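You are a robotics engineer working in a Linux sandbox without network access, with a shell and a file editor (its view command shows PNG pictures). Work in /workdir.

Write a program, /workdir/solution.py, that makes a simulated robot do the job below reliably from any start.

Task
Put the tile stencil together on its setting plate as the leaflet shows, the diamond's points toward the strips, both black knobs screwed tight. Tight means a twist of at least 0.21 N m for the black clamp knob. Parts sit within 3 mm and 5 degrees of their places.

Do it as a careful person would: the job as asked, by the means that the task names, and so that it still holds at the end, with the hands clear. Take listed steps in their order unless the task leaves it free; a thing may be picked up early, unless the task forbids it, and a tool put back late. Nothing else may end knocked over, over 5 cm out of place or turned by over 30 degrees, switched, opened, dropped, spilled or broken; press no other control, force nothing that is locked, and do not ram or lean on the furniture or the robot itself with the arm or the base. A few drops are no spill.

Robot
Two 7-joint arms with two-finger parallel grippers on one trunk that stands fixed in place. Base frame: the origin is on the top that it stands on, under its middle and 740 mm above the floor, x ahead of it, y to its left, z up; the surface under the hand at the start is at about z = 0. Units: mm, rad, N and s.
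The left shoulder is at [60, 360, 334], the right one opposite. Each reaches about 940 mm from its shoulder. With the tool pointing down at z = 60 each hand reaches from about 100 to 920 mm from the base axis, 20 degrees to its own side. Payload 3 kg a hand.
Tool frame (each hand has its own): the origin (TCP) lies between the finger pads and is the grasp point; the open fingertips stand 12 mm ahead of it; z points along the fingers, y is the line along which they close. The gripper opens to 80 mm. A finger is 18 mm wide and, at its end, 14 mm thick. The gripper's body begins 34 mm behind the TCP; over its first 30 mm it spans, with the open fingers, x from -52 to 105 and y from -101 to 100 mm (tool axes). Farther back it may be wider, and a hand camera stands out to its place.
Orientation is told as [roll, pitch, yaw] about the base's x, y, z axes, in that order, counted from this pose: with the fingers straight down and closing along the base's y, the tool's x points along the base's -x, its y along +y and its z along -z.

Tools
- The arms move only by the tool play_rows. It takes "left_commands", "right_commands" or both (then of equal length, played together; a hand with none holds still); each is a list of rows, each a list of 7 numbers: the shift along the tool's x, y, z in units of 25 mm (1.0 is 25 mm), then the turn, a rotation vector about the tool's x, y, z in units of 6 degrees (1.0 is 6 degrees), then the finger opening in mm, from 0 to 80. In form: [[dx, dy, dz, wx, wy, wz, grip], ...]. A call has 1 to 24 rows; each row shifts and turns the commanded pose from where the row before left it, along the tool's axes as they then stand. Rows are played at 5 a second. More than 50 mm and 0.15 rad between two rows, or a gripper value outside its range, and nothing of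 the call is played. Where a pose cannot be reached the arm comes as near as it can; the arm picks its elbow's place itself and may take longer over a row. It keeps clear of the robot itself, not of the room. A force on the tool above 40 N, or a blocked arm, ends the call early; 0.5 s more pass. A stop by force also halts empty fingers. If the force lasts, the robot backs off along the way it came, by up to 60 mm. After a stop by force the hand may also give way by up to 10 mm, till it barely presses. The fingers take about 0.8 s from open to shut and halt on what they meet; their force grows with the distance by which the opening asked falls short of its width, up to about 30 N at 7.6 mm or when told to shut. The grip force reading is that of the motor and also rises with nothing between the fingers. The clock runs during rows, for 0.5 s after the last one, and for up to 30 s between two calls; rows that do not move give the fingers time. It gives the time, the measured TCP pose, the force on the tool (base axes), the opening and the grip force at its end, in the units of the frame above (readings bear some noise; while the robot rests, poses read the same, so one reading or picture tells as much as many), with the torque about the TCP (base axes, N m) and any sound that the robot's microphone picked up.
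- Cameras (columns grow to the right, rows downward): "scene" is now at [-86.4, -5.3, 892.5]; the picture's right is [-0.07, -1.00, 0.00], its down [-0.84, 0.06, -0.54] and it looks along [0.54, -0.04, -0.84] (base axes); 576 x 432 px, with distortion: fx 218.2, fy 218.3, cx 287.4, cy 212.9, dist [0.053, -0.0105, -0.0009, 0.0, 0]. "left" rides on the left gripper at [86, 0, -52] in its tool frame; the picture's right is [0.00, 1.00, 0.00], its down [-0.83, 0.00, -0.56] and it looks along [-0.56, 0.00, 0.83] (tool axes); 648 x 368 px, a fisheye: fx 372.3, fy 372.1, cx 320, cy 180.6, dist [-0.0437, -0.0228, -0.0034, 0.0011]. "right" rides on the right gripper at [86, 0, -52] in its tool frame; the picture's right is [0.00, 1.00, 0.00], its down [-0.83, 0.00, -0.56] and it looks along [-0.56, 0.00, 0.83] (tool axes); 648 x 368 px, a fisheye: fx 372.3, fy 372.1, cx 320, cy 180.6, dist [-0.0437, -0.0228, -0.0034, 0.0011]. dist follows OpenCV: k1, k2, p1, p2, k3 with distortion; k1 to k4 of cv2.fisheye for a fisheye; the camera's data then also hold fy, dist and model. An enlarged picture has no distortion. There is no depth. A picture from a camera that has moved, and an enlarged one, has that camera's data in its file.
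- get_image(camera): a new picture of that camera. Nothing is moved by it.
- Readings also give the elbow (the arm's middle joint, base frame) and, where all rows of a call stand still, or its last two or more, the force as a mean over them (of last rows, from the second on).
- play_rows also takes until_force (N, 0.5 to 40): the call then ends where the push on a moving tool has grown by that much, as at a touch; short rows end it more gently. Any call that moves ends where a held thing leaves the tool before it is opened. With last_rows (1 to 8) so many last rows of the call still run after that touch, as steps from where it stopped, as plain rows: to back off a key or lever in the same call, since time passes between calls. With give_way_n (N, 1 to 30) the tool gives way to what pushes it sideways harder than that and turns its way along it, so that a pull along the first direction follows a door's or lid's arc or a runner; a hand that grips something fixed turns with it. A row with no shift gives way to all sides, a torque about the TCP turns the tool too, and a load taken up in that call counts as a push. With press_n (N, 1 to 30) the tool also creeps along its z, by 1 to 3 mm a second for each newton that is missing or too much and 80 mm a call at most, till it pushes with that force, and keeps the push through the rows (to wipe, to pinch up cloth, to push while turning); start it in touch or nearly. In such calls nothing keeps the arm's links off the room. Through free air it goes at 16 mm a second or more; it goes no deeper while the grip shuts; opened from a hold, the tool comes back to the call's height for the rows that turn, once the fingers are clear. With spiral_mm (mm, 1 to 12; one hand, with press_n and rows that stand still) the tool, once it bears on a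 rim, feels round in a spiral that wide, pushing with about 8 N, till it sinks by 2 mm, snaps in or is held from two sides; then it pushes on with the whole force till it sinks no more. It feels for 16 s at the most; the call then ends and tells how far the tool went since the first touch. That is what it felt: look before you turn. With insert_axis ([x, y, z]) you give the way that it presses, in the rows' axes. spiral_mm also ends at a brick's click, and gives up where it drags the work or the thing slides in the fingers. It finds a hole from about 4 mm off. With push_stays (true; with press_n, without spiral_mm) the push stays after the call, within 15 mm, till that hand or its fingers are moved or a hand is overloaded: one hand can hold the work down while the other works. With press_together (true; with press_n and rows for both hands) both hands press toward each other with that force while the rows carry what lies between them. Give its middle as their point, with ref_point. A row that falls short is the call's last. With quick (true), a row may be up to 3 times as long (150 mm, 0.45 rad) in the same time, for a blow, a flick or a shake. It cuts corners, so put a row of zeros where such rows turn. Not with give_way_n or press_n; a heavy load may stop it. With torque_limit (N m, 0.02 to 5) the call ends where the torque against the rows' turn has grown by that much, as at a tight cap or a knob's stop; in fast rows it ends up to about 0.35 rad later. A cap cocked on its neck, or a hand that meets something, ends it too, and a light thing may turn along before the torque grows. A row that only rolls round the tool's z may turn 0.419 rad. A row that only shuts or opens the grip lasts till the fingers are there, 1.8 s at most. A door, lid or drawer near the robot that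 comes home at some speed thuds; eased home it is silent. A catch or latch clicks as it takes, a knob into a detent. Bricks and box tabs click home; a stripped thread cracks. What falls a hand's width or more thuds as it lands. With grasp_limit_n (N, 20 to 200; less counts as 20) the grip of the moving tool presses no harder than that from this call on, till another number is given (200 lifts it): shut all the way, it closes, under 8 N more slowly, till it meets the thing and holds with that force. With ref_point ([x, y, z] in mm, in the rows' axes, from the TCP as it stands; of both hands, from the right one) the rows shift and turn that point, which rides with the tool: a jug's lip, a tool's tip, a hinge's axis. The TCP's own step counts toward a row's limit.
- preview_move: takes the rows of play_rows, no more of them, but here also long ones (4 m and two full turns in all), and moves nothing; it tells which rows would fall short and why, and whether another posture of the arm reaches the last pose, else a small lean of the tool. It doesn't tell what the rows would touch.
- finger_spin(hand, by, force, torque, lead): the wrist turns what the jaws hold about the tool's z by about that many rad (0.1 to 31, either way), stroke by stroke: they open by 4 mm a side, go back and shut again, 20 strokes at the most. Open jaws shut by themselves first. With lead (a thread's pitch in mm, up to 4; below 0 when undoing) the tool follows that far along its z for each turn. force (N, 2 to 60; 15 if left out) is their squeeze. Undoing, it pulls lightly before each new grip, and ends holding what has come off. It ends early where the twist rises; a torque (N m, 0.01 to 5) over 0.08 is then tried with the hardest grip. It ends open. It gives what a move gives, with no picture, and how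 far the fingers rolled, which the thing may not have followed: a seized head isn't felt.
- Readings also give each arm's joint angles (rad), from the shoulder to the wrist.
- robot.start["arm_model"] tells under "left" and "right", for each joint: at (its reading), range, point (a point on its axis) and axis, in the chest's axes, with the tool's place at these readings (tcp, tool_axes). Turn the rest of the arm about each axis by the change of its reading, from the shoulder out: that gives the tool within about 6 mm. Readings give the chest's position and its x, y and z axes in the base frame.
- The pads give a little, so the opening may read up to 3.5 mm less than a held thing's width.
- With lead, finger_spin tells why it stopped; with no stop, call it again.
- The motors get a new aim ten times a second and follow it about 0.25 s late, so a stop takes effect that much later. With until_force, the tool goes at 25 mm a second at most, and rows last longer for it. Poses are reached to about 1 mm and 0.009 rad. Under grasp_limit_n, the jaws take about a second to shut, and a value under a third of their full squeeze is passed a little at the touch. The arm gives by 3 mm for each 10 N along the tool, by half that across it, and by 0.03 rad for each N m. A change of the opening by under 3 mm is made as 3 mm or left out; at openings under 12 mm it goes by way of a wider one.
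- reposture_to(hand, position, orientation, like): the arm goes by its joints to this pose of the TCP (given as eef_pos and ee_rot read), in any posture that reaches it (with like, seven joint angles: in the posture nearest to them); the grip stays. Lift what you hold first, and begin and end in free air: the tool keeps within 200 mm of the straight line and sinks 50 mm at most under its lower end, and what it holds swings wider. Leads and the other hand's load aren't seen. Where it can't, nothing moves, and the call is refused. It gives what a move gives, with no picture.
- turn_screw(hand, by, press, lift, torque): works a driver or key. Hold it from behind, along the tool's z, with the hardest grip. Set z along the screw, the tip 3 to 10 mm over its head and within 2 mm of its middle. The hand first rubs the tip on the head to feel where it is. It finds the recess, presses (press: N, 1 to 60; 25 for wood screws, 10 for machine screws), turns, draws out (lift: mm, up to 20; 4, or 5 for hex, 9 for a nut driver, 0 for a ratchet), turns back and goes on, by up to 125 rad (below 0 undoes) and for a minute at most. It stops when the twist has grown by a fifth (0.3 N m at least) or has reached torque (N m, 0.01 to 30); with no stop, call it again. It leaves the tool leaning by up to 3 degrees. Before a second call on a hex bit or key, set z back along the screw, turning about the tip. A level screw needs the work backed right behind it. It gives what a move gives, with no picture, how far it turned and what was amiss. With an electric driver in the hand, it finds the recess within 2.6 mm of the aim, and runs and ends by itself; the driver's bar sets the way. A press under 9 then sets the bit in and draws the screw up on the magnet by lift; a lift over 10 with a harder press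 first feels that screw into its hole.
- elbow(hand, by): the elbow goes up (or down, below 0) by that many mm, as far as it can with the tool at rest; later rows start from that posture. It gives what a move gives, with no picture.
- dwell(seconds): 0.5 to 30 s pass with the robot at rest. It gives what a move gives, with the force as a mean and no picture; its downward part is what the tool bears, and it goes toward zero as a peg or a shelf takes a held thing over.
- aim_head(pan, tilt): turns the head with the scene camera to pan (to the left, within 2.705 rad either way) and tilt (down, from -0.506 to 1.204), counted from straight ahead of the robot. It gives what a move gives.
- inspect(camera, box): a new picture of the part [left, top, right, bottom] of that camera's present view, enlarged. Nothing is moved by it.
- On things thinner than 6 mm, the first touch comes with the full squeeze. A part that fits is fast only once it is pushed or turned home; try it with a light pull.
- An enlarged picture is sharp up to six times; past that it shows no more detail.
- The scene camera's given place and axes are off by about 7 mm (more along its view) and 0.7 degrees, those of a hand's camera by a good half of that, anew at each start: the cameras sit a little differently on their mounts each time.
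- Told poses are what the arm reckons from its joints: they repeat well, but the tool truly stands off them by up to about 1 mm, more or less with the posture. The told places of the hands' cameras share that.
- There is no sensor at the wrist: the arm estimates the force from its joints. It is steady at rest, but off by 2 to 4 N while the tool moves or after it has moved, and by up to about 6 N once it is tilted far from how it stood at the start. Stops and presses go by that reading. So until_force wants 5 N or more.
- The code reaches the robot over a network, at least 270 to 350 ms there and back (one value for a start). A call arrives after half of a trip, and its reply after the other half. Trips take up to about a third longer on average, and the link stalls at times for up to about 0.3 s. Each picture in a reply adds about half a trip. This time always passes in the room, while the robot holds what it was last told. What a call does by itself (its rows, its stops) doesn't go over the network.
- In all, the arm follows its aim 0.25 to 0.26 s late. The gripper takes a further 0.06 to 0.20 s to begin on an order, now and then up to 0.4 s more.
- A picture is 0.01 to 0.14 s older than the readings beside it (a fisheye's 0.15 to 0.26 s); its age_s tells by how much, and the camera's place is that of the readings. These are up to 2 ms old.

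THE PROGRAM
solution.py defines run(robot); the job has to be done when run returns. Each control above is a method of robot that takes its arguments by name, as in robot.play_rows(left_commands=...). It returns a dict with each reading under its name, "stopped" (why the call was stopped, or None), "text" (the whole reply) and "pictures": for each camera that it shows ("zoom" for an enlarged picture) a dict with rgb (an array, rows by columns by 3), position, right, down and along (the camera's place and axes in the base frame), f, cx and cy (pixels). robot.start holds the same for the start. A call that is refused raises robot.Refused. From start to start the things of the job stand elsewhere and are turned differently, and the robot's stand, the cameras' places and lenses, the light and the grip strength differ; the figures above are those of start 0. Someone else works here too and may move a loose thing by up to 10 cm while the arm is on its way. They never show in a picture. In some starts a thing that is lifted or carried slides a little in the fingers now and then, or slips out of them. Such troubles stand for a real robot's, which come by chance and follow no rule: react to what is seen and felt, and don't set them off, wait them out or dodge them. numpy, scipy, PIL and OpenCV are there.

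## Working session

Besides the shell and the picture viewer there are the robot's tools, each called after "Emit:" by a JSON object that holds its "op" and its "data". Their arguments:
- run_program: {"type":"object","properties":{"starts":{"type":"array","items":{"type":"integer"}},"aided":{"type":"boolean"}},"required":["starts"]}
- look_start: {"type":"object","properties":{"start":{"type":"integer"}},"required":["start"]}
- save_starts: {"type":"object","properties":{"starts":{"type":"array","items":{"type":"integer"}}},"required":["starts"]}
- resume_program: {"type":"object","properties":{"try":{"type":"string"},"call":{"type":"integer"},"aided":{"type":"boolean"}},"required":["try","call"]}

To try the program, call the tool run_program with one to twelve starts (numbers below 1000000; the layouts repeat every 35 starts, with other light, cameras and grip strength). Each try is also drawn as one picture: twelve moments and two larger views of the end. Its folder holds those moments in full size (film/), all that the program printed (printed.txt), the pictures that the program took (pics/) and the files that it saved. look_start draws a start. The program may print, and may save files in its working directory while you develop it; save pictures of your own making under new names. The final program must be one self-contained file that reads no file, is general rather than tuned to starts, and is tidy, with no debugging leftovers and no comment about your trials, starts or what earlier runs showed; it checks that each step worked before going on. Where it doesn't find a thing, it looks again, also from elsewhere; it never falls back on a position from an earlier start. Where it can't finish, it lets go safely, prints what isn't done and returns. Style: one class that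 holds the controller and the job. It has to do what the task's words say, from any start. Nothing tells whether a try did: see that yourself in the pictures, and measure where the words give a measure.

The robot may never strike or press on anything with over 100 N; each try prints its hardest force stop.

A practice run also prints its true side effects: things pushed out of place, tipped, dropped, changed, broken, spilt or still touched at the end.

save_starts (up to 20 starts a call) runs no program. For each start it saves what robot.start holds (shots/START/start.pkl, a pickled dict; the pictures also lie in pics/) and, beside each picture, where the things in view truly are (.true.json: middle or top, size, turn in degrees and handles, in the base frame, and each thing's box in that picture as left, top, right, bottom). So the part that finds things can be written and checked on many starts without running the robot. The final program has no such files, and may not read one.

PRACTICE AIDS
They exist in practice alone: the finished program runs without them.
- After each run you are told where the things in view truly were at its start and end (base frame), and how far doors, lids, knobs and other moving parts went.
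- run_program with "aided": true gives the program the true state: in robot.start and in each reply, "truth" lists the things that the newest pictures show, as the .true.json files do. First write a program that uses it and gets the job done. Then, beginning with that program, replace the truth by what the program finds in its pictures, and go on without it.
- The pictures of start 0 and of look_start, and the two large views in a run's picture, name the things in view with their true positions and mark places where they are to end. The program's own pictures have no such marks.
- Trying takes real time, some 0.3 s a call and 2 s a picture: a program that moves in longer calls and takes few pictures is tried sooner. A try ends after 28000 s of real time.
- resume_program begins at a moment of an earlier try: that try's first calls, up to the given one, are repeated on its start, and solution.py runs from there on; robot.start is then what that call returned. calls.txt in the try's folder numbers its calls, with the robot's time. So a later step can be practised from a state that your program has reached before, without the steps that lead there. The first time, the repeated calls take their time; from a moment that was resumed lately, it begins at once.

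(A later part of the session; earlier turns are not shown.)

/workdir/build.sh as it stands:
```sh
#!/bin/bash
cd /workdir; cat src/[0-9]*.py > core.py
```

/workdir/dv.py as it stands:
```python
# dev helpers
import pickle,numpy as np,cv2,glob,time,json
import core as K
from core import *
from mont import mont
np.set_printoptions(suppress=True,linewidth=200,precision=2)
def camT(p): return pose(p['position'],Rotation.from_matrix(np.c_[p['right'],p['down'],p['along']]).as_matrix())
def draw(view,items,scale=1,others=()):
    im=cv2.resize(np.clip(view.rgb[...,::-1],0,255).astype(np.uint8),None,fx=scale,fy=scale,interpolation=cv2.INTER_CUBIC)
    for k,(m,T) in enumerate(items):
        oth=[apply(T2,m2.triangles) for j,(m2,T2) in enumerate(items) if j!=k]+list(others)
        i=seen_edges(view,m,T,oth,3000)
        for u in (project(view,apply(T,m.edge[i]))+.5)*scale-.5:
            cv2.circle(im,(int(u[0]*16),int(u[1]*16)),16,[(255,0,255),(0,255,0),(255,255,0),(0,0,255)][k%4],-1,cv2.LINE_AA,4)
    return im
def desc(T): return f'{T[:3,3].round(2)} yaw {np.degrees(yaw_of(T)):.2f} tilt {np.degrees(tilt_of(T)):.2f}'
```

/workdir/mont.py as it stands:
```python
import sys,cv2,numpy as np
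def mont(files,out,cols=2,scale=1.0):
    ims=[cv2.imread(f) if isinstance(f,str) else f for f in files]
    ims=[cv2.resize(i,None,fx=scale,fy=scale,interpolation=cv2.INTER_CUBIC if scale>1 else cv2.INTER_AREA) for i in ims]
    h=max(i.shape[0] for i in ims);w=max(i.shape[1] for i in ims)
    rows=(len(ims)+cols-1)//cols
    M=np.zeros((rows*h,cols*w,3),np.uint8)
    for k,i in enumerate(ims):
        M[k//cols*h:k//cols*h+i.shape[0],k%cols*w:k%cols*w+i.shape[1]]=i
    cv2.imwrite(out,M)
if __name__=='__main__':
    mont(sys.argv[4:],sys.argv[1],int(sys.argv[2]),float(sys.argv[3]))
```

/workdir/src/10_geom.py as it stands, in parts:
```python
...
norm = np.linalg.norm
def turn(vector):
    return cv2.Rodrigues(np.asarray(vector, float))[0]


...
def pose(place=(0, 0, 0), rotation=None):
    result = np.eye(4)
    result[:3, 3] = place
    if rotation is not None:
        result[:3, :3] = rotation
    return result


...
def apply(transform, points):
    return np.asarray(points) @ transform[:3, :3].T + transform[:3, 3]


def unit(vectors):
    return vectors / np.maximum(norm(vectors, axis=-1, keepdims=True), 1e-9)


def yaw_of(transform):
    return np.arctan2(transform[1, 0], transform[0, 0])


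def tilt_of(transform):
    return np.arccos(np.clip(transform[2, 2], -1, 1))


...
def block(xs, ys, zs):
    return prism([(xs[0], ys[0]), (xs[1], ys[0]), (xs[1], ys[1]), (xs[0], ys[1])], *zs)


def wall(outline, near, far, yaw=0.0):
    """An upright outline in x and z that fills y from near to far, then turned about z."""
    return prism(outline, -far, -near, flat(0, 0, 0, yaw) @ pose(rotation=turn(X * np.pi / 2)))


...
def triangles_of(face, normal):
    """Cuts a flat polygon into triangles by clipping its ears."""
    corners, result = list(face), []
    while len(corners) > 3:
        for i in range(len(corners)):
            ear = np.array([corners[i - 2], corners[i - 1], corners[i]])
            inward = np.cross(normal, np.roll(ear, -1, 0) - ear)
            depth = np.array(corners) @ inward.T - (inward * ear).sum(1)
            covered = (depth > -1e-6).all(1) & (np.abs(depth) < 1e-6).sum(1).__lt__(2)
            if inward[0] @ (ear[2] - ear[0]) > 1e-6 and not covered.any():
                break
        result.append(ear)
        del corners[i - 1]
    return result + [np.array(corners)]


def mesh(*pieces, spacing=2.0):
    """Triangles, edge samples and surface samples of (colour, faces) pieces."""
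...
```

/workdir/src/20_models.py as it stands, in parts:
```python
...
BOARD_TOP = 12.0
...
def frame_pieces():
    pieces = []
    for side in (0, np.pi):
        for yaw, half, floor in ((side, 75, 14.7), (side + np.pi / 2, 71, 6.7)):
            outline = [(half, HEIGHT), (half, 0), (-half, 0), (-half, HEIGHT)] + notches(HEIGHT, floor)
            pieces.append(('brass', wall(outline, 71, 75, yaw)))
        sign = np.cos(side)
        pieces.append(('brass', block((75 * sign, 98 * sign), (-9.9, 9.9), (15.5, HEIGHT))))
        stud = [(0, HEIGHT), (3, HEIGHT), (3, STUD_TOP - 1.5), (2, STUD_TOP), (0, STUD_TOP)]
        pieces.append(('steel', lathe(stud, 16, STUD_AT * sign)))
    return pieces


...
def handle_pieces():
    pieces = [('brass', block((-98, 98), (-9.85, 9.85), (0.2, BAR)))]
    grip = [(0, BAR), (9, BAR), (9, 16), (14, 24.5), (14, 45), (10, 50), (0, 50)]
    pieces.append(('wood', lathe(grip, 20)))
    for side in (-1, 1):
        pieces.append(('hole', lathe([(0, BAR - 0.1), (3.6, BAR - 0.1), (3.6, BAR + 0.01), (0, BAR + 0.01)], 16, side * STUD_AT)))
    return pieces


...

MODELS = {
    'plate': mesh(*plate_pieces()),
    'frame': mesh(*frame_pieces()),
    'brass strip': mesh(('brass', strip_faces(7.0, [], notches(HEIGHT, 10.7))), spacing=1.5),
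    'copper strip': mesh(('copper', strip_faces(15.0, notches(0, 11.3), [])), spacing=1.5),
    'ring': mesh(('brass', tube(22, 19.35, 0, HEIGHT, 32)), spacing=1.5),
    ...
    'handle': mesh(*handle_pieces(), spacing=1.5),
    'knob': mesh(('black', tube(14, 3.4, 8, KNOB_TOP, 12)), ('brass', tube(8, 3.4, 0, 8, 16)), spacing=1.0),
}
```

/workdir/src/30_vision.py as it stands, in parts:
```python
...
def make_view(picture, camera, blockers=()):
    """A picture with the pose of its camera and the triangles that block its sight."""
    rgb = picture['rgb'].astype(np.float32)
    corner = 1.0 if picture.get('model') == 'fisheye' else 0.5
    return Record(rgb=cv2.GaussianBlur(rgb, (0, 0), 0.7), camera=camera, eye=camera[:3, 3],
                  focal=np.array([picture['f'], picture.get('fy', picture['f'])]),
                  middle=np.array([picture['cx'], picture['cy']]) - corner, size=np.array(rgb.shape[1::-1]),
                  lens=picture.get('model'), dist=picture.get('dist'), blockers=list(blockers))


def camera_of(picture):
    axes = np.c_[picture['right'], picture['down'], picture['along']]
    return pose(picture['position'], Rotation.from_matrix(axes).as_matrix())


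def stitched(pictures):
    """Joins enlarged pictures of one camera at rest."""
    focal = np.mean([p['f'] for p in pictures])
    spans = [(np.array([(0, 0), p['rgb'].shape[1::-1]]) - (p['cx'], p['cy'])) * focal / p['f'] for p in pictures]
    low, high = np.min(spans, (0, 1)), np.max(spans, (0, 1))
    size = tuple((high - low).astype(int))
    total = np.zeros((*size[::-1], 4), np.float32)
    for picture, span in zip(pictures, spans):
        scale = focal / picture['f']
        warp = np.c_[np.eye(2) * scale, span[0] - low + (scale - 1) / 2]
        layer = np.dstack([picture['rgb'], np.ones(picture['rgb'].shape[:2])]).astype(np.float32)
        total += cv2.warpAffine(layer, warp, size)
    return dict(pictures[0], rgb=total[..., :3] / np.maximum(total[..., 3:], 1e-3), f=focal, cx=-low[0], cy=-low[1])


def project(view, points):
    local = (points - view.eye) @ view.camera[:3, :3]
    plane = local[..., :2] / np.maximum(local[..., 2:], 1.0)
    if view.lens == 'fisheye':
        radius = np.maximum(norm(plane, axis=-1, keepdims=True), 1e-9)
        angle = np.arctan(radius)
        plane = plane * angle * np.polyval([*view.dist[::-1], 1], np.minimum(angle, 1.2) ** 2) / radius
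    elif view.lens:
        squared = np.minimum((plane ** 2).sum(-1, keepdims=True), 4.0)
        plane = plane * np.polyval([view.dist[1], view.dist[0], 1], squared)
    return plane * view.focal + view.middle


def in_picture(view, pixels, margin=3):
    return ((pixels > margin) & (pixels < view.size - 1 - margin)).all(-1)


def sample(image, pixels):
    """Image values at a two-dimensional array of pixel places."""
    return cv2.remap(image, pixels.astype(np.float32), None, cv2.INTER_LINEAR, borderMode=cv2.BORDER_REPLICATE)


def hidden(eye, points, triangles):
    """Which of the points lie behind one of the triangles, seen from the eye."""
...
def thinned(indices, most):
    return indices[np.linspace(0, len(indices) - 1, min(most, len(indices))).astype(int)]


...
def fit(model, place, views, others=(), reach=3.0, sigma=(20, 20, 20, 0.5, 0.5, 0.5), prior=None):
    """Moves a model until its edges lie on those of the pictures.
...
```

View /workdir/v/m.png

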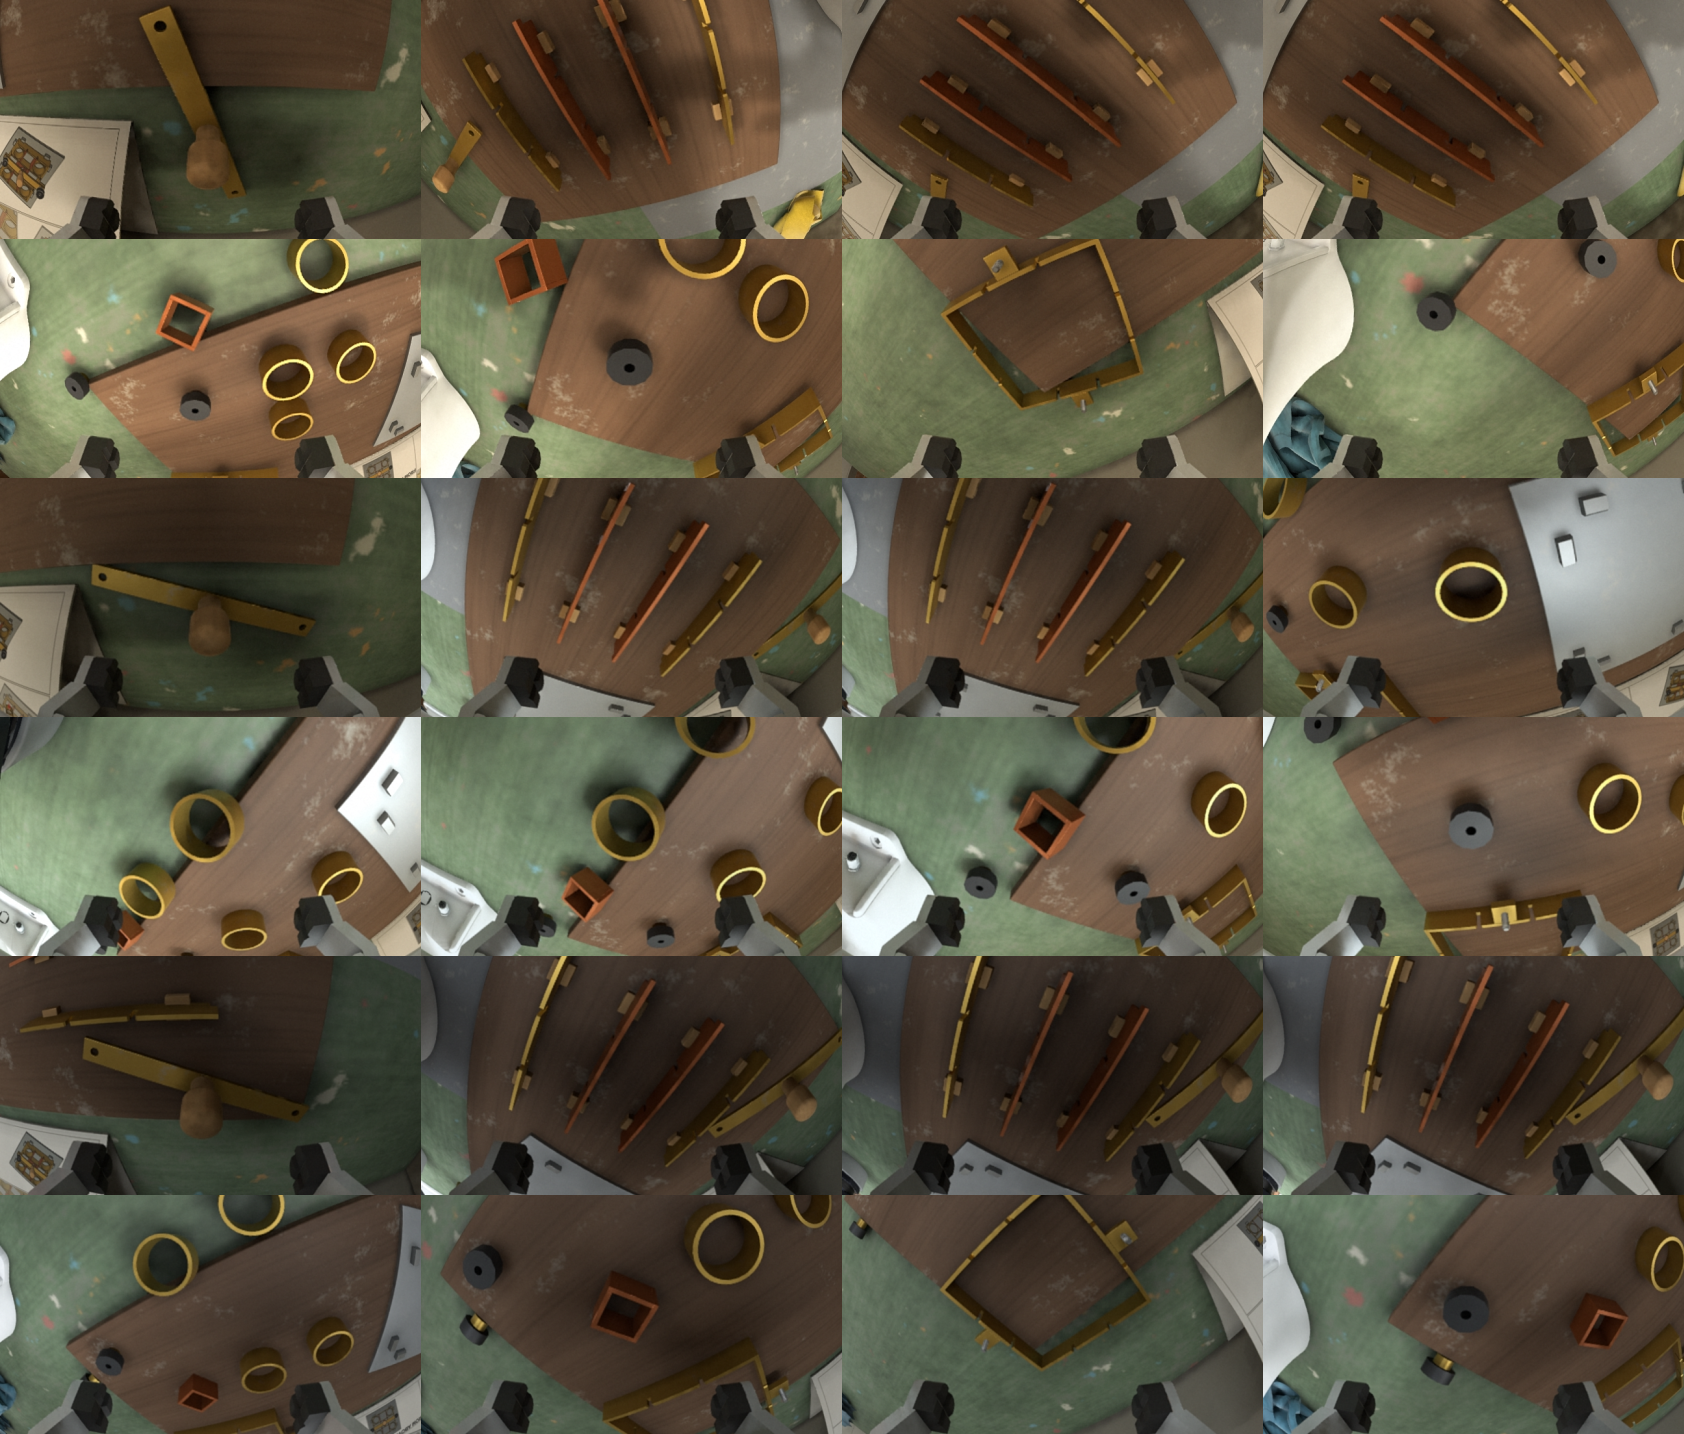

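```bash
cd /workdir && cat > t1.py <<'E'
from dv import *
out=[]
for k,s in enumerate((0,3,4,9,13,17,23,24)):
    d=pickle.load(open(f'runs/008_start{s}/data.pkl','rb'))
    st=stitched(d['tiles']);v=make_view(st,camera_of(st))
    g=np.stack([*np.meshgrid(np.arange(110,540.),np.arange(-300,480.)),np.full((780,430),15.)],-1)
    im=sample(v.rgb,project(v,g)).reshape(-1,3)
    hs=np.concatenate([cv2.GaussianBlur(p['rgb'].astype(np.float32),(0,0),.7)[:300].reshape(-1,3) for p in d['shots']])
    for j,im in enumerate((im,hs)):
        im=im[im.max(1)>20]
        L=np.log(im+4);a=L[:,0]-L[:,1];b=L[:,1]-L[:,2]
        H,xe,ye=np.histogram2d(a,b,bins=[140,180],range=[[-.4,1.0],[-.3,1.5]])
        H=np.log1p(H.T)[::-1];I=cv2.resize(cv2.applyColorMap((H/H.max()*255).astype(np.uint8),cv2.COLORMAP_TURBO),(280,270),interpolation=cv2.INTER_NEAREST)
        for x in (0,.5): cv2.line(I,(int((x+.4)*200),0),(int((x+.4)*200),270),(255,255,255))
        for y in (0,.5,1): cv2.line(I,(0,int(270-(y+.3)*150)),(280,int(270-(y+.3)*150)),(255,255,255))
        cv2.putText(I,f'{s} '+('scene','hand')[j],(3,15),0,.5,(255,255,255));out.append(I)
mont(out,'v/m2.png',4,1)
E
python3 t1.py
```

```text
(no output)
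```

View /workdir/v/m2.png

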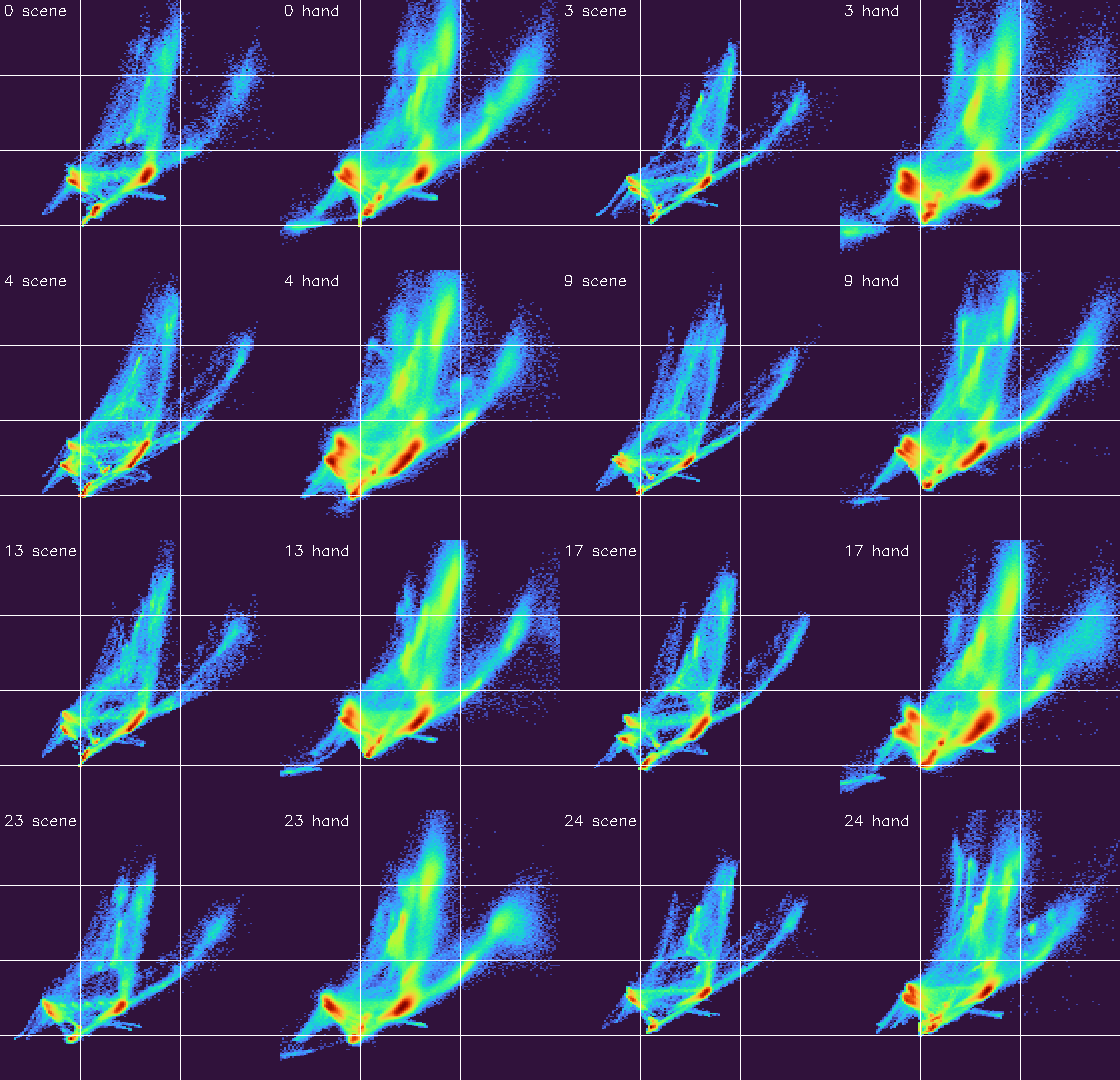

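```bash
cd /workdir && cat > t1.py <<'E'
from dv import *
for s in (0,3,4,9,13,17,23,24):
    d=pickle.load(open(f'runs/008_start{s}/data.pkl','rb'))
    print(s,[(t['centre'],t['size'],t['yaw']) for t in d['truth'] if 'leaflet' in t['name'] or 'board' in t['name']])
print(d['truth'][0]); print(open('runs/008_start24/printed.txt').read())
import json
T=[json.load(open(f)) for f in sorted(glob.glob('shots/*/pics/*scene.true.json'))]
print(len(T)); 
for t in T:
    th=t['things'] if isinstance(t,dict) else t
    print([(x['centre'],x['yaw']) for x in th if 'leaflet' in x['name']],end=' ')
print(set(x['name'] for t in T for x in (t['things'] if isinstance(t,dict) else t)))
E
python3 t1.py; ls runs/008_start24/film runs/006_start24/pics | head -60
```

```text
0 []
3 []
4 []
9 []
13 []
17 []
23 []
24 []
{'name': 'setting plate', 'centre': [383.0, 128.0, 19.0], 'size': [210.0, 210.0, 14.0], 'yaw': -2.0, 'tilt': 0, 'foot_top_z': [12.0, 26.0]}
brass strip [248. 415.  23.] False [-0.916 -1.145  1.002  3.033  0.967  1.204  0.283] None []
copper strip [303. 415.  23.] False [-0.916 -1.145  1.     3.033  0.965  1.204  0.283] None []
stencil handle [478. 415.  37.] True [-1.676 -0.412  1.689  2.693  0.84   0.564 -0.73 ] [-0.14  0.01  0.    2.75  0.    0.38 -0.14] 
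brass ring [208. -16.  23.] True [-0.463 -0.518  1.826  2.634  0.988  0.613 -0.374] [1.2  0.08 0.   2.71 0.   0.35 0.32] 
stencil frame [ 459. -180.   31.] True [-1.257 -0.855  2.018  1.78   0.869  1.096 -0.014] [ 0.96  0.46  0.    1.83 -0.    0.85  0.5 ] 
copper diamond [ 137. -185.   11.] True [-0.867 -0.606  2.325  2.173  0.737  0.667 -0.358] [1.43 0.41 0.   2.22 0.   0.51 0.14] 
black clamp knob [ 168. -236.   13.] False [-0.888 -0.627  2.26   2.039  0.681  0.801 -0.072] [ 1.39  0.52  0.    2.01 -0.    0.61  0.48] []

25
[([639.0, 156.0, 133.0], -92.0)] [([636.0, 157.0, 133.0], -91.0)] [([638.0, 80.0, 133.0], -90.0)] [([639.0, 164.0, 133.0], -92.0)] [([635.0, 100.0, 133.0], -90.0)] [([635.0, 50.0, 133.0], -90.0)] [([633.0, 125.0, 133.0], -90.0)] [([639.0, 160.0, 133.0], -90.0)] [([635.0, 150.0, 133.0], -90.0)] [([635.0, 50.0, 133.0], -90.0)] [([635.0, 50.0, 133.0], -90.0)] [([638.0, 145.0, 133.0], -89.0)] [([637.0, 116.0, 133.0], -89.0)] [([633.0, 180.0, 133.0], -90.0)] [([637.0, 23.0, 133.0], -89.0)] [([635.0, 150.0, 133.0], -90.0)] [([647.0, 166.0, 133.0], -90.0)] [([637.0, 166.0, 133.0], -90.0)] [([643.0, 115.0, 133.0], -89.0)] [([635.0, 150.0, 133.0], -90.0)] [([635.0, 50.0, 133.0], -90.0)] [([638.0, 150.0, 133.0], -88.0)] [([638.0, 32.0, 133.0], -92.0)] [([639.0, 162.0, 133.0], -88.0)] [([640.0, 145.0, 133.0], -90.0)] {'stencil ware board', 'brass strip', 'black clamp knob', 'copper strip', 'copper diamond', 'stencil handle', 'stencil leaflet', 'stencil frame', 'brass ring', 'setting plate'}
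runs/006_start24/pics:
000_left.json
000_left.png
000_right.json
000_right.png
000_scene.json
000_scene.png
004_scene.json
004_scene.png
012_zoom.json
012_zoom.png
016_zoom.json
016_zoom.png
021_zoom.json
021_zoom.png
026_zoom.json
026_zoom.png
031_zoom.json
031_zoom.png
038_left.json
038_left.png
039_zoom.json
039_zoom.png
042_left.json
042_left.png
043_zoom.json
043_zoom.png
044_zoom.json
044_zoom.png
045_zoom.json
045_zoom.png

runs/008_start24/film:
00_0s.png
01_6s.png
02_6s.png
03_13s.png
04_14s.png
05_20s.png
06_20s.png
07_26s.png
08_35s.png
09_42s.png
10_42s.png
11_45s.png
```

```bash
cd /workdir && cat > t1.py <<'E'
from dv import *
t=json.load(open('shots/24/pics/000_scene.true.json'));th=t['things'] if isinstance(t,dict) else t
print([x for x in th if 'leaflet' in x['name'] or 'board' in x['name']])
ims=[]
for f in ('000_left','000_right','004_scene'):
    ims.append(cv2.resize(cv2.imread(f'runs/006_start24/pics/{f}.png'),None,fx=1,fy=1))
ims.append(cv2.imread('runs/008_start24/film/09_42s.png'))
mont(ims,'v/m.png',2,1)
E
python3 t1.py
```

```text
[{'name': 'stencil leaflet', 'centre': [637.0, 166.0, 133.0], 'size': [420.0, 193.0, 265.0], 'yaw': -90.0, 'tilt': 0, 'foot_top_z': [0.0, 265.0], 'box': [205, 73, 334, 171]}, {'name': 'stencil ware board', 'centre': [353.0, 150.0, 10.0], 'size': [840.0, 330.0, 19.0], 'yaw': -90.0, 'tilt': 0, 'foot_top_z': [0.0, 19.0], 'box': [134, 156, 387, 271]}]
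```

View /workdir/v/m.png

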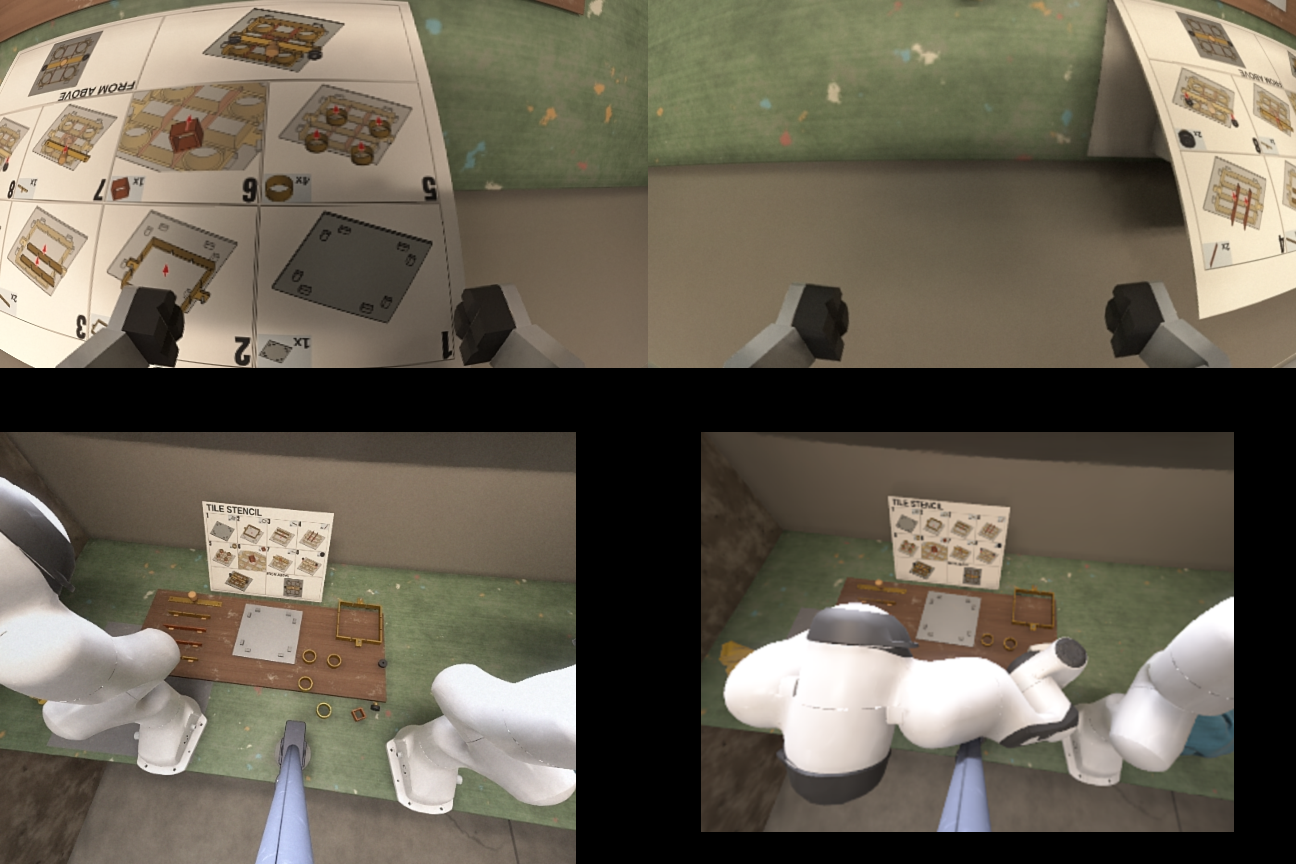

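```bash
cd /workdir && cat > t1.py <<'E'
from dv import *
d=pickle.load(open(f'runs/008_start24/data.pkl','rb'));p=d['scene'];v=make_view(p,camera_of(p))
def rect(v,z,xs,ys,s=1):
    g=np.stack([*np.meshgrid(np.arange(xs[1],xs[0],-1/s),np.arange(ys[1],ys[0],-1/s),indexing='ij')],-1);g=np.dstack([g,np.full(g.shape[:2],z)])
    return sample(v.rgb,project(v,g))
for z in (0,265):
    im=rect(v,z,(380,760),(-150,450))
    m=(im.min(2)>120).astype(np.uint8);n,l,st,_=cv2.connectedComponentsWithStats(cv2.morphologyEx(m,cv2.MORPH_CLOSE,np.ones((9,9))))
    cv2.imwrite(f'v/r{z}.png',im[...,::-1].astype(np.uint8))
st=stitched(d['tiles']);v=make_view(st,camera_of(st))
cv2.imwrite('v/r19.png',rect(v,19,(220,440),(310,520),3)[...,::-1].astype(np.uint8))
E
python3 t1.py;python3 mont.py v/m.png 3 1 v/r0.png v/r265.png v/r19.png
```

```text
(no output)
```

View /workdir/v/m.png

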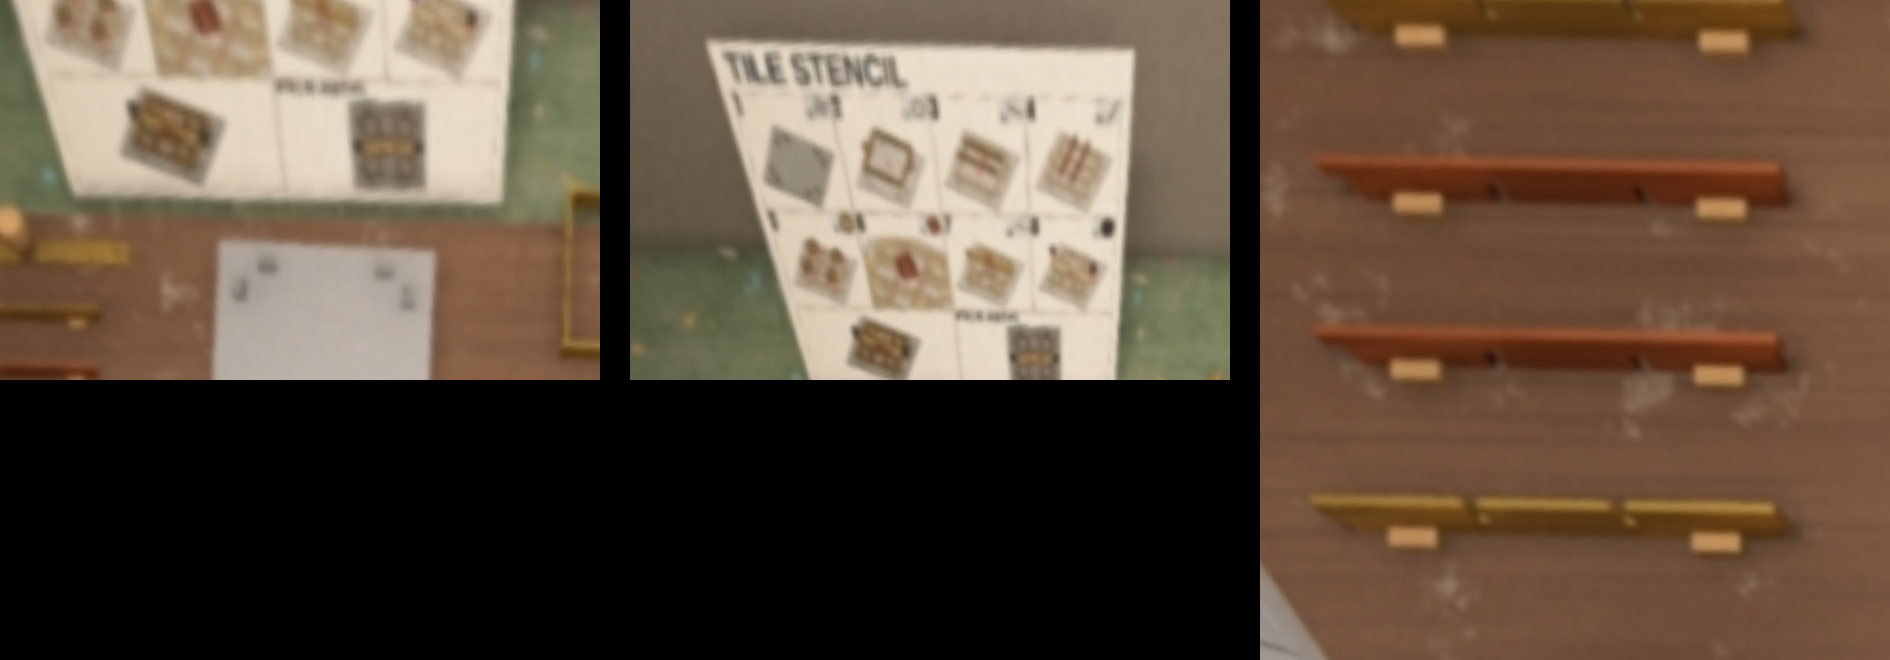

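```bash
cd /workdir && python3 - <<'E'
import re
s=open('src/10_geom.py').read()
s=s.replace("covered = (depth > -1e-6).all(1) & (np.abs(depth) < 1e-6).sum(1).__lt__(2)","covered = (depth > -1e-6).all(1) & ((np.abs(depth) < 1e-6).sum(1) < 2)")
open('src/10_geom.py','w').write(s)
s=open('src/20_models.py').read()
s=s.replace("""MODELS = {
""","""MODELS = {
    'board': mesh(('board', block((-165, 165), (-420, 420), (0, BOARD_TOP))), spacing=5.0),
    'leaflet': mesh(('white', wall([(0, 0), (1, 0), (154, 265), (153, 265)], -210, 210)), spacing=5.0),
    'holder': mesh(*[('brass', block((x - 8, x + 8), (y - 3, y + 3), (0, 7))) for x in (-50, 50) for y in (-5, 5)]),
""").replace("'steel'","'white'").replace("('wood', ","('brass', ").replace("('hole', ","('black', ")
open('src/20_models.py','w').write(s)
s=open('src/30_vision.py').read()
s=s.replace("""blockers=list(blockers))
""","""blockers=list(blockers), colours=None)
""")
a=s.index('def stitched');b=s.index('def project')
s=s[:a]+'''def stitched(pictures):
    """Joins enlarged pictures of one camera at rest, evening out their exposure."""
    focal = np.mean([p['f'] for p in pictures])
    spans = [(np.array([(0, 0), p['rgb'].shape[1::-1]]) - (p['cx'], p['cy'])) * focal / p['f'] for p in pictures]
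    low, high = np.min(spans, (0, 1)), np.max(spans, (0, 1))
    size = tuple((high - low).astype(int))
    total = np.zeros((*size[::-1], 4), np.float32)
    for picture, span in zip(pictures, spans):
        scale = focal / picture['f']
        warp = np.c_[np.eye(2) * scale, span[0] - low + (scale - 1) / 2]
        layer = np.dstack([picture['rgb'], np.ones(picture['rgb'].shape[:2])]).astype(np.float32)
        layer = cv2.warpAffine(layer, warp, size)
        shared = (layer[..., 3] > 0.99) & (total[..., 3] > 0.99)
        if shared.any():
            layer[..., :3] *= np.median((total[shared, :3] / total[shared, 3:] + 1) / (layer[shared, :3] + 1), 0)
        total += layer
    return dict(pictures[0], rgb=total[..., :3] / np.maximum(total[..., 3:], 1e-3), f=focal, cx=-low[0], cy=-low[1])


'''+s[b:]
open('src/30_vision.py','w').write(s)
E
cat > src/40_find.py <<'E'


# ---------------------------------------------------------------- finding things

def ramp(values, zero, one):
    return np.clip((values - zero) / (one - zero), 0, 1)


def colours_of(view):
    """How much each pixel looks like each material, from 0 to 1."""
    if view.colours is None:
        chroma = -np.diff(np.log(view.rgb + 4), axis=2)
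        some, wood = chroma[::4, ::4].reshape(-1, 2), 0.31
        for _ in range(6):
            weight = np.exp(-((some - wood) ** 2).sum(1) / 0.015)
            wood = (weight @ some + 30 * 0.31) / (weight.sum() + 30)
        red, yellow = (chroma - wood + 0.31).astype(np.float32).transpose(2, 0, 1)
        light = view.rgb.mean(2)
        usual = np.median(light[::4, ::4][weight.reshape(light[::4, ::4].shape) >= min(0.5, weight.max())])
        grey = ramp(np.hypot(red - 0.06, yellow - 0.06), 0.22, 0.13)
        view.colours = {
            'brass': ramp(yellow, 0.42, 0.56) * ramp(red - 0.3 * yellow, 0.33, 0.26),
            'copper': ramp(yellow, 0.25, 0.36) * ramp(red - 0.3 * yellow, 0.27, 0.35),
            'board': ramp(np.hypot(red - 0.29, yellow - 0.29), 0.22, 0.13),
            'black': grey * ramp(light, 1.5 * usual, 1.1 * usual),
            'white': grey * ramp(light, 0.8 * usual, 1.2 * usual)}
    return view.colours


def stances(kind):
    """The ways in which a thing may lie, as rotations."""
    def ways(tilt, spins, span, step):
        return [turn(Z * np.radians(yaw)) @ turn(X * np.radians(tilt)) @ turn(Z * np.radians(spin))
                for yaw in np.arange(-span / 2, span / 2, step) for spin in spins]

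    if kind == 'ring':
        return [np.eye(3)] + ways(22, [0], 360, 45) + ways(90, [0], 180, 15)
    if kind == 'diamond':
        return ways(0, [0], 90, 10) + ways(25, range(0, 90, 15), 360, 45) + ways(90, [0], 180, 10)
    if kind == 'knob':
        return [np.eye(3), turn(X * np.pi)] + [r for tilt in (25, 58, 90, 150) for r in ways(tilt, [0], 360, 30)]
    if kind in ('board', 'leaflet'):
        return ways(0, [0], 40, 2)
    if kind == 'plate':
        return ways(0, [0], 90, 3)
    return ways(0, [0], 180, 3) + ([] if kind == 'frame' else ways(90, [0], 360, 3))


def silhouette(triangles, eye, level, corner, pixel, shape):
    """The shadow that triangles throw from the eye onto a level grid."""
    facing = np.cross(triangles[:, 1] - triangles[:, 0], triangles[:, 2] - triangles[:, 0])
    rays = triangles[((eye - triangles[:, 0]) * facing).sum(1) > 0] - eye
    spots = eye[:2] + rays[..., :2] * (level - eye[2]) / np.minimum(rays[..., 2:], -1)
    image = np.zeros(shape, np.uint8)
    for triangle in np.clip((spots - corner) / pixel * 16, -1e6, 1e6).astype(np.int32):
        cv2.fillConvexPoly(image, triangle, 1, shift=4)
    return image


def colour_match(view, model, place, others):
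    """How well the visible surface of a model has its colours, and how much of it is visible."""
    points = apply(place, model.skin)
    facing = (unit(view.eye - points) * (model.skin_normal @ place[:3, :3].T)).sum(1)
    chosen = thinned(np.flatnonzero(facing > 0), 400)
    whole = facing[chosen].sum()
    chosen = chosen[in_picture(view, project(view, points[chosen]))]
    own = apply(place, model.triangles)
    chosen = chosen[~hidden(view.eye, points[chosen], np.concatenate([own, *others, *view.blockers]))]
    total = 0.0
    for colour in set(model.skin_colour[chosen]):
        part = chosen[model.skin_colour[chosen] == colour]
        total += sample(colours_of(view)[colour], project(view, points[part])[None])[0] @ facing[part]
    return total / (facing[chosen].sum() + 1e-6), facing[chosen].sum() / whole


def measure(model, place, view, others, reach, sigma=(20, 20, 8, 0.3, 0.3, 0.5)):
    """A coarse and a fine fit, scored by edges and colour."""
    result = fit(model, place, [view], others, reach, sigma)
    result = fit(model, result.pose, [view], others, reach / 2, sigma, place)
    result.colour, result.share = colour_match(view, model, result.pose, others)
    result.score = result.met * result.colour * min(1.0, 4 * result.share)
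    return result


def find(kind, view, others, middle, span, floors=(6.0,)):
    """The best match of a kind of thing whose centre lies within span of a place, or None.

    others are the triangles of things that are known already.
    """
    model = MODELS[kind]
    colour = model.colours[0]
    pixel, level = max(model.radius / 45, 0.8), floors[0] + min(model.centre[2], 12)
    half = int(1.8 * model.radius / pixel)
    reach = np.broadcast_to(span, 2) + half * pixel
    corner = np.asarray(middle[:2]) - reach
    grid = np.meshgrid(*(np.arange(low, low + 2 * size, pixel) for low, size in zip(corner, reach)))
    pixels = project(view, np.dstack([*grid, np.full_like(grid[0], level)]))
    field = sample(colours_of(view)[colour], pixels) * in_picture(view, pixels)
    if others or view.blockers:
        taken = silhouette(np.concatenate([*others, *view.blockers]), view.eye, level, corner, pixel, field.shape)
        field *= 1 - cv2.dilate(taken, np.ones((3, 3)))
    blobs = cv2.morphologyEx((field > 0.5).astype(np.uint8), cv2.MORPH_CLOSE, np.ones((7, 7)))
    field = np.pad(field.astype(np.float32), half)
    proposals = []
    for left, top, width, height, area in cv2.connectedComponentsWithStats(blobs)[2][1:]:
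        if np.hypot(width, height) * pixel < 0.8 * model.radius or area < 60:
            continue
        spot = corner + pixel * np.array([left + width / 2, top + height / 2])
        window = field[top:top + height + 2 * half, left:left + width + 2 * half]
        for rotation, floor in itertools.product(stances(kind), floors):
            centre = rotation @ model.centre
            place = pose((*(spot - centre[:2]), floor - (model.corners @ rotation[2]).min()), rotation)
            inside = silhouette(apply(place, model.triangles[model.colours == colour]), view.eye, level,
                                spot - half * pixel, pixel, (2 * half + 1,) * 2)
            band = cv2.dilate(inside, np.ones((7, 7))) - inside
            template = inside / np.float32(inside.sum() + 1) - band / np.float32(band.sum() + 1)
            _, best, _, at = cv2.minMaxLoc(cv2.matchTemplate(window, template.astype(np.float32), cv2.TM_CCORR))
            found = corner + pixel * (np.array([left, top]) + at)
            if best > 0.2 and (np.abs(found - middle[:2]) < span).all():
                proposals.append((best, pose((*(found - spot), 0)) @ place))
    proposals.sort(key=lambda proposal: -proposal[0])
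    results = [measure(model, place, view, others, max(3.0, 2.5 * pixel)) for _, place in proposals[:10]]
    return max(results, key=lambda result: result.score, default=None)
E
./build.sh; cat > t2.py <<'E'
from dv import *
import sys
NAME={'setting plate':'plate','stencil frame':'frame','brass ring':'ring','copper diamond':'diamond','stencil handle':'handle','black clamp knob':'knob'}
KIT=['board','leaflet','plate','frame','handle']+['brass strip']*2+['copper strip']*2+['ring']*4+['diamond']+['knob']*2
for s in map(int,sys.argv[1:]):
    d=pickle.load(open(f'runs/008_start{s}/data.pkl','rb'))
    st=stitched(d['tiles']);v=make_view(st,camera_of(st));items=[];oth=[]
    for k in KIT+['ring','diamond','knob','brass strip','copper strip']:
        t=time.time();r=find(k,v,oth,(380,50),(300,560),(0.,) if k in('board','leaflet') else (6.,))
        if r is None: print(s,k,None);continue
        c=apply(r.pose,MODELS[k].centre);tr=[x for x in d['truth'] if NAME.get(x['name'],x['name'])==k]
        x=min(tr,key=lambda x:norm(c-x['centre'])) if tr else None
        print(s,k,f'{r.score:.2f} met {r.met:.2f} col {r.colour:.2f} sh {r.share:.2f} {time.time()-t:.1f}s',c.round() if x is None else (c-x['centre']).round(),f'y{np.degrees(yaw_of(r.pose)):.0f} t{np.degrees(tilt_of(r.pose)):.0f}',x and (x['yaw'],x['tilt']))
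        if r.score>.15:
            items.append((MODELS[k],r.pose))
            if k!='board': oth.append(apply(r.pose,MODELS[k].triangles))
    cv2.imwrite(f'v/f{s}.png',draw(v,items,1.4))
E
python3 t2.py 0 23
```

```text
0 board 0.48 met 0.65 col 0.74 sh 1.00 0.3s [360. 150.   7.] y0 t0 None
0 leaflet 0.11 met 0.12 col 0.86 sh 0.77 0.3s [113. 430. 133.] y-15 t3 None
0 plate 0.64 met 0.65 col 0.99 sh 0.96 0.4s [ 9.  1. -3.] y-10 t0 (-10.0, 0)
0 frame 0.59 met 0.60 col 0.97 sh 0.92 0.8s [ 8. -1. -2.] y-12 t6 (-12.0, 6)
0 handle 0.51 met 0.60 col 0.86 sh 0.83 1.6s [14.  5. -6.] y18 t5 (18.0, 5)
0 brass strip 0.65 met 0.67 col 0.98 sh 0.99 1.7s [10.  3. -3.] y-89 t2 (-90.0, 0)
0 brass strip 0.62 met 0.63 col 0.99 sh 0.98 1.4s [ 9.  3. -3.] y-90 t1 (-90.0, 0)
0 copper strip 0.68 met 0.70 col 0.96 sh 0.99 0.7s [ 9.  3. -3.] y90 t1 (-90.0, 0)
0 copper strip 0.67 met 0.70 col 0.96 sh 0.99 0.5s [ 9.  3. -3.] y90 t1 (-90.0, 0)
0 ring 0.77 met 0.81 col 0.95 sh 1.00 0.6s [10. -1. -6.] y-2 t1 (-23.0, 0)
0 ring 0.77 met 0.80 col 0.96 sh 0.99 0.5s [10. -1. -6.] y2 t1 (-90.0, 0)
0 ring 0.74 met 0.79 col 0.94 sh 1.00 0.5s [ 9. -1. -5.] y-2 t1 (-94.0, 0)
0 ring 0.74 met 0.81 col 0.91 sh 1.00 0.5s [ 8. -1.  8.] y-48 t16 (54.0, 0)
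0 diamond 0.73 met 0.85 col 0.86 sh 1.00 0.4s [ 8. -3. -3.] y-50 t18 (44.0, 17)
0 knob 0.61 met 0.73 col 0.83 sh 0.74 0.6s [ 7. -1. -1.] y96 t4 (-172.0, 0)
0 knob 0.71 met 0.80 col 0.88 sh 0.74 0.6s [5. 1. 7.] y-26 t15 (-112.0, 15)
0 ring 0.22 met 0.38 col 0.57 sh 0.71 0.5s [352. 278.   6.] y48 t85 (-94.0, 0)
0 diamond None
0 knob 0.32 met 0.39 col 0.83 sh 0.60 0.6s [406. 183.  -1.] y-106 t138 (-172.0, 0)
0 brass strip None
0 copper strip None
23 board 0.47 met 0.64 col 0.73 sh 1.00 0.3s [337. 149.  12.] y0 t1 None
23 leaflet 0.07 met 0.11 col 0.65 sh 0.91 0.3s [ 98. 426. 134.] y0 t1 None
23 plate 0.64 met 0.64 col 1.00 sh 0.96 0.4s [-13.  -0.   0.] y-19 t0 (71.0, 0)
23 frame 0.63 met 0.65 col 0.98 sh 0.93 0.6s [-14.  -2.   4.] y87 t0 (-93.0, 0)
23 handle 0.54 met 0.59 col 0.90 sh 0.89 1.0s [-6.  7. -8.] y70 t1 (-111.0, 0)
23 brass strip 0.70 met 0.71 col 0.99 sh 0.98 1.8s [-11.   5.  -5.] y-89 t2 (-90.0, 0)
23 brass strip 0.67 met 0.68 col 0.98 sh 0.99 1.5s [-10.   4.  -4.] y-89 t3 (-90.0, 0)
23 copper strip 0.69 met 0.71 col 0.97 sh 0.99 0.9s [-11.   4.  -3.] y91 t2 (-90.0, 0)
23 copper strip 0.68 met 0.71 col 0.96 sh 1.00 0.6s [-11.   3.  -3.] y91 t3 (-90.0, 0)
23 ring 0.93 met 0.93 col 0.99 sh 1.00 0.6s [-14.  -4.   1.] y-167 t18 (-17.0, 19)
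23 ring 0.79 met 0.79 col 0.99 sh 0.99 0.6s [-11.  -3.  -4.] y-2 t1 (-90.0, 0)
23 ring 0.78 met 0.79 col 0.98 sh 1.00 0.5s [-13.  -2.   0.] y2 t1 (-90.0, 0)
23 ring 0.82 met 0.83 col 0.99 sh 1.00 0.5s [-13.  -3.   9.] y-49 t16 (33.0, 0)
23 diamond 0.77 met 0.77 col 1.00 sh 0.95 0.4s [-13.  -3.   2.] y118 t1 (-62.0, 0)
23 knob 0.57 met 0.65 col 0.88 sh 0.75 1.1s [-14.  -3.   2.] y26 t3 (80.0, 0)
23 knob 0.54 met 0.61 col 0.89 sh 0.74 1.1s [-14.  -3.   4.] y2 t59 (97.0, 58)
23 ring 0.71 met 0.77 col 0.93 sh 0.68 0.5s [-14.  -2.   3.] y-1 t1 (33.0, 0)
23 diamond None
23 knob 0.29 met 0.46 col 0.62 sh 0.76 1.1s [-60. 645.  -2.] y-115 t93 (80.0, 0)
23 brass strip 0.09 met 0.29 col 0.31 sh 1.00 0.3s [ 196. -155.  -15.] y-113 t104 (-90.0, 0)
23 copper strip None
```

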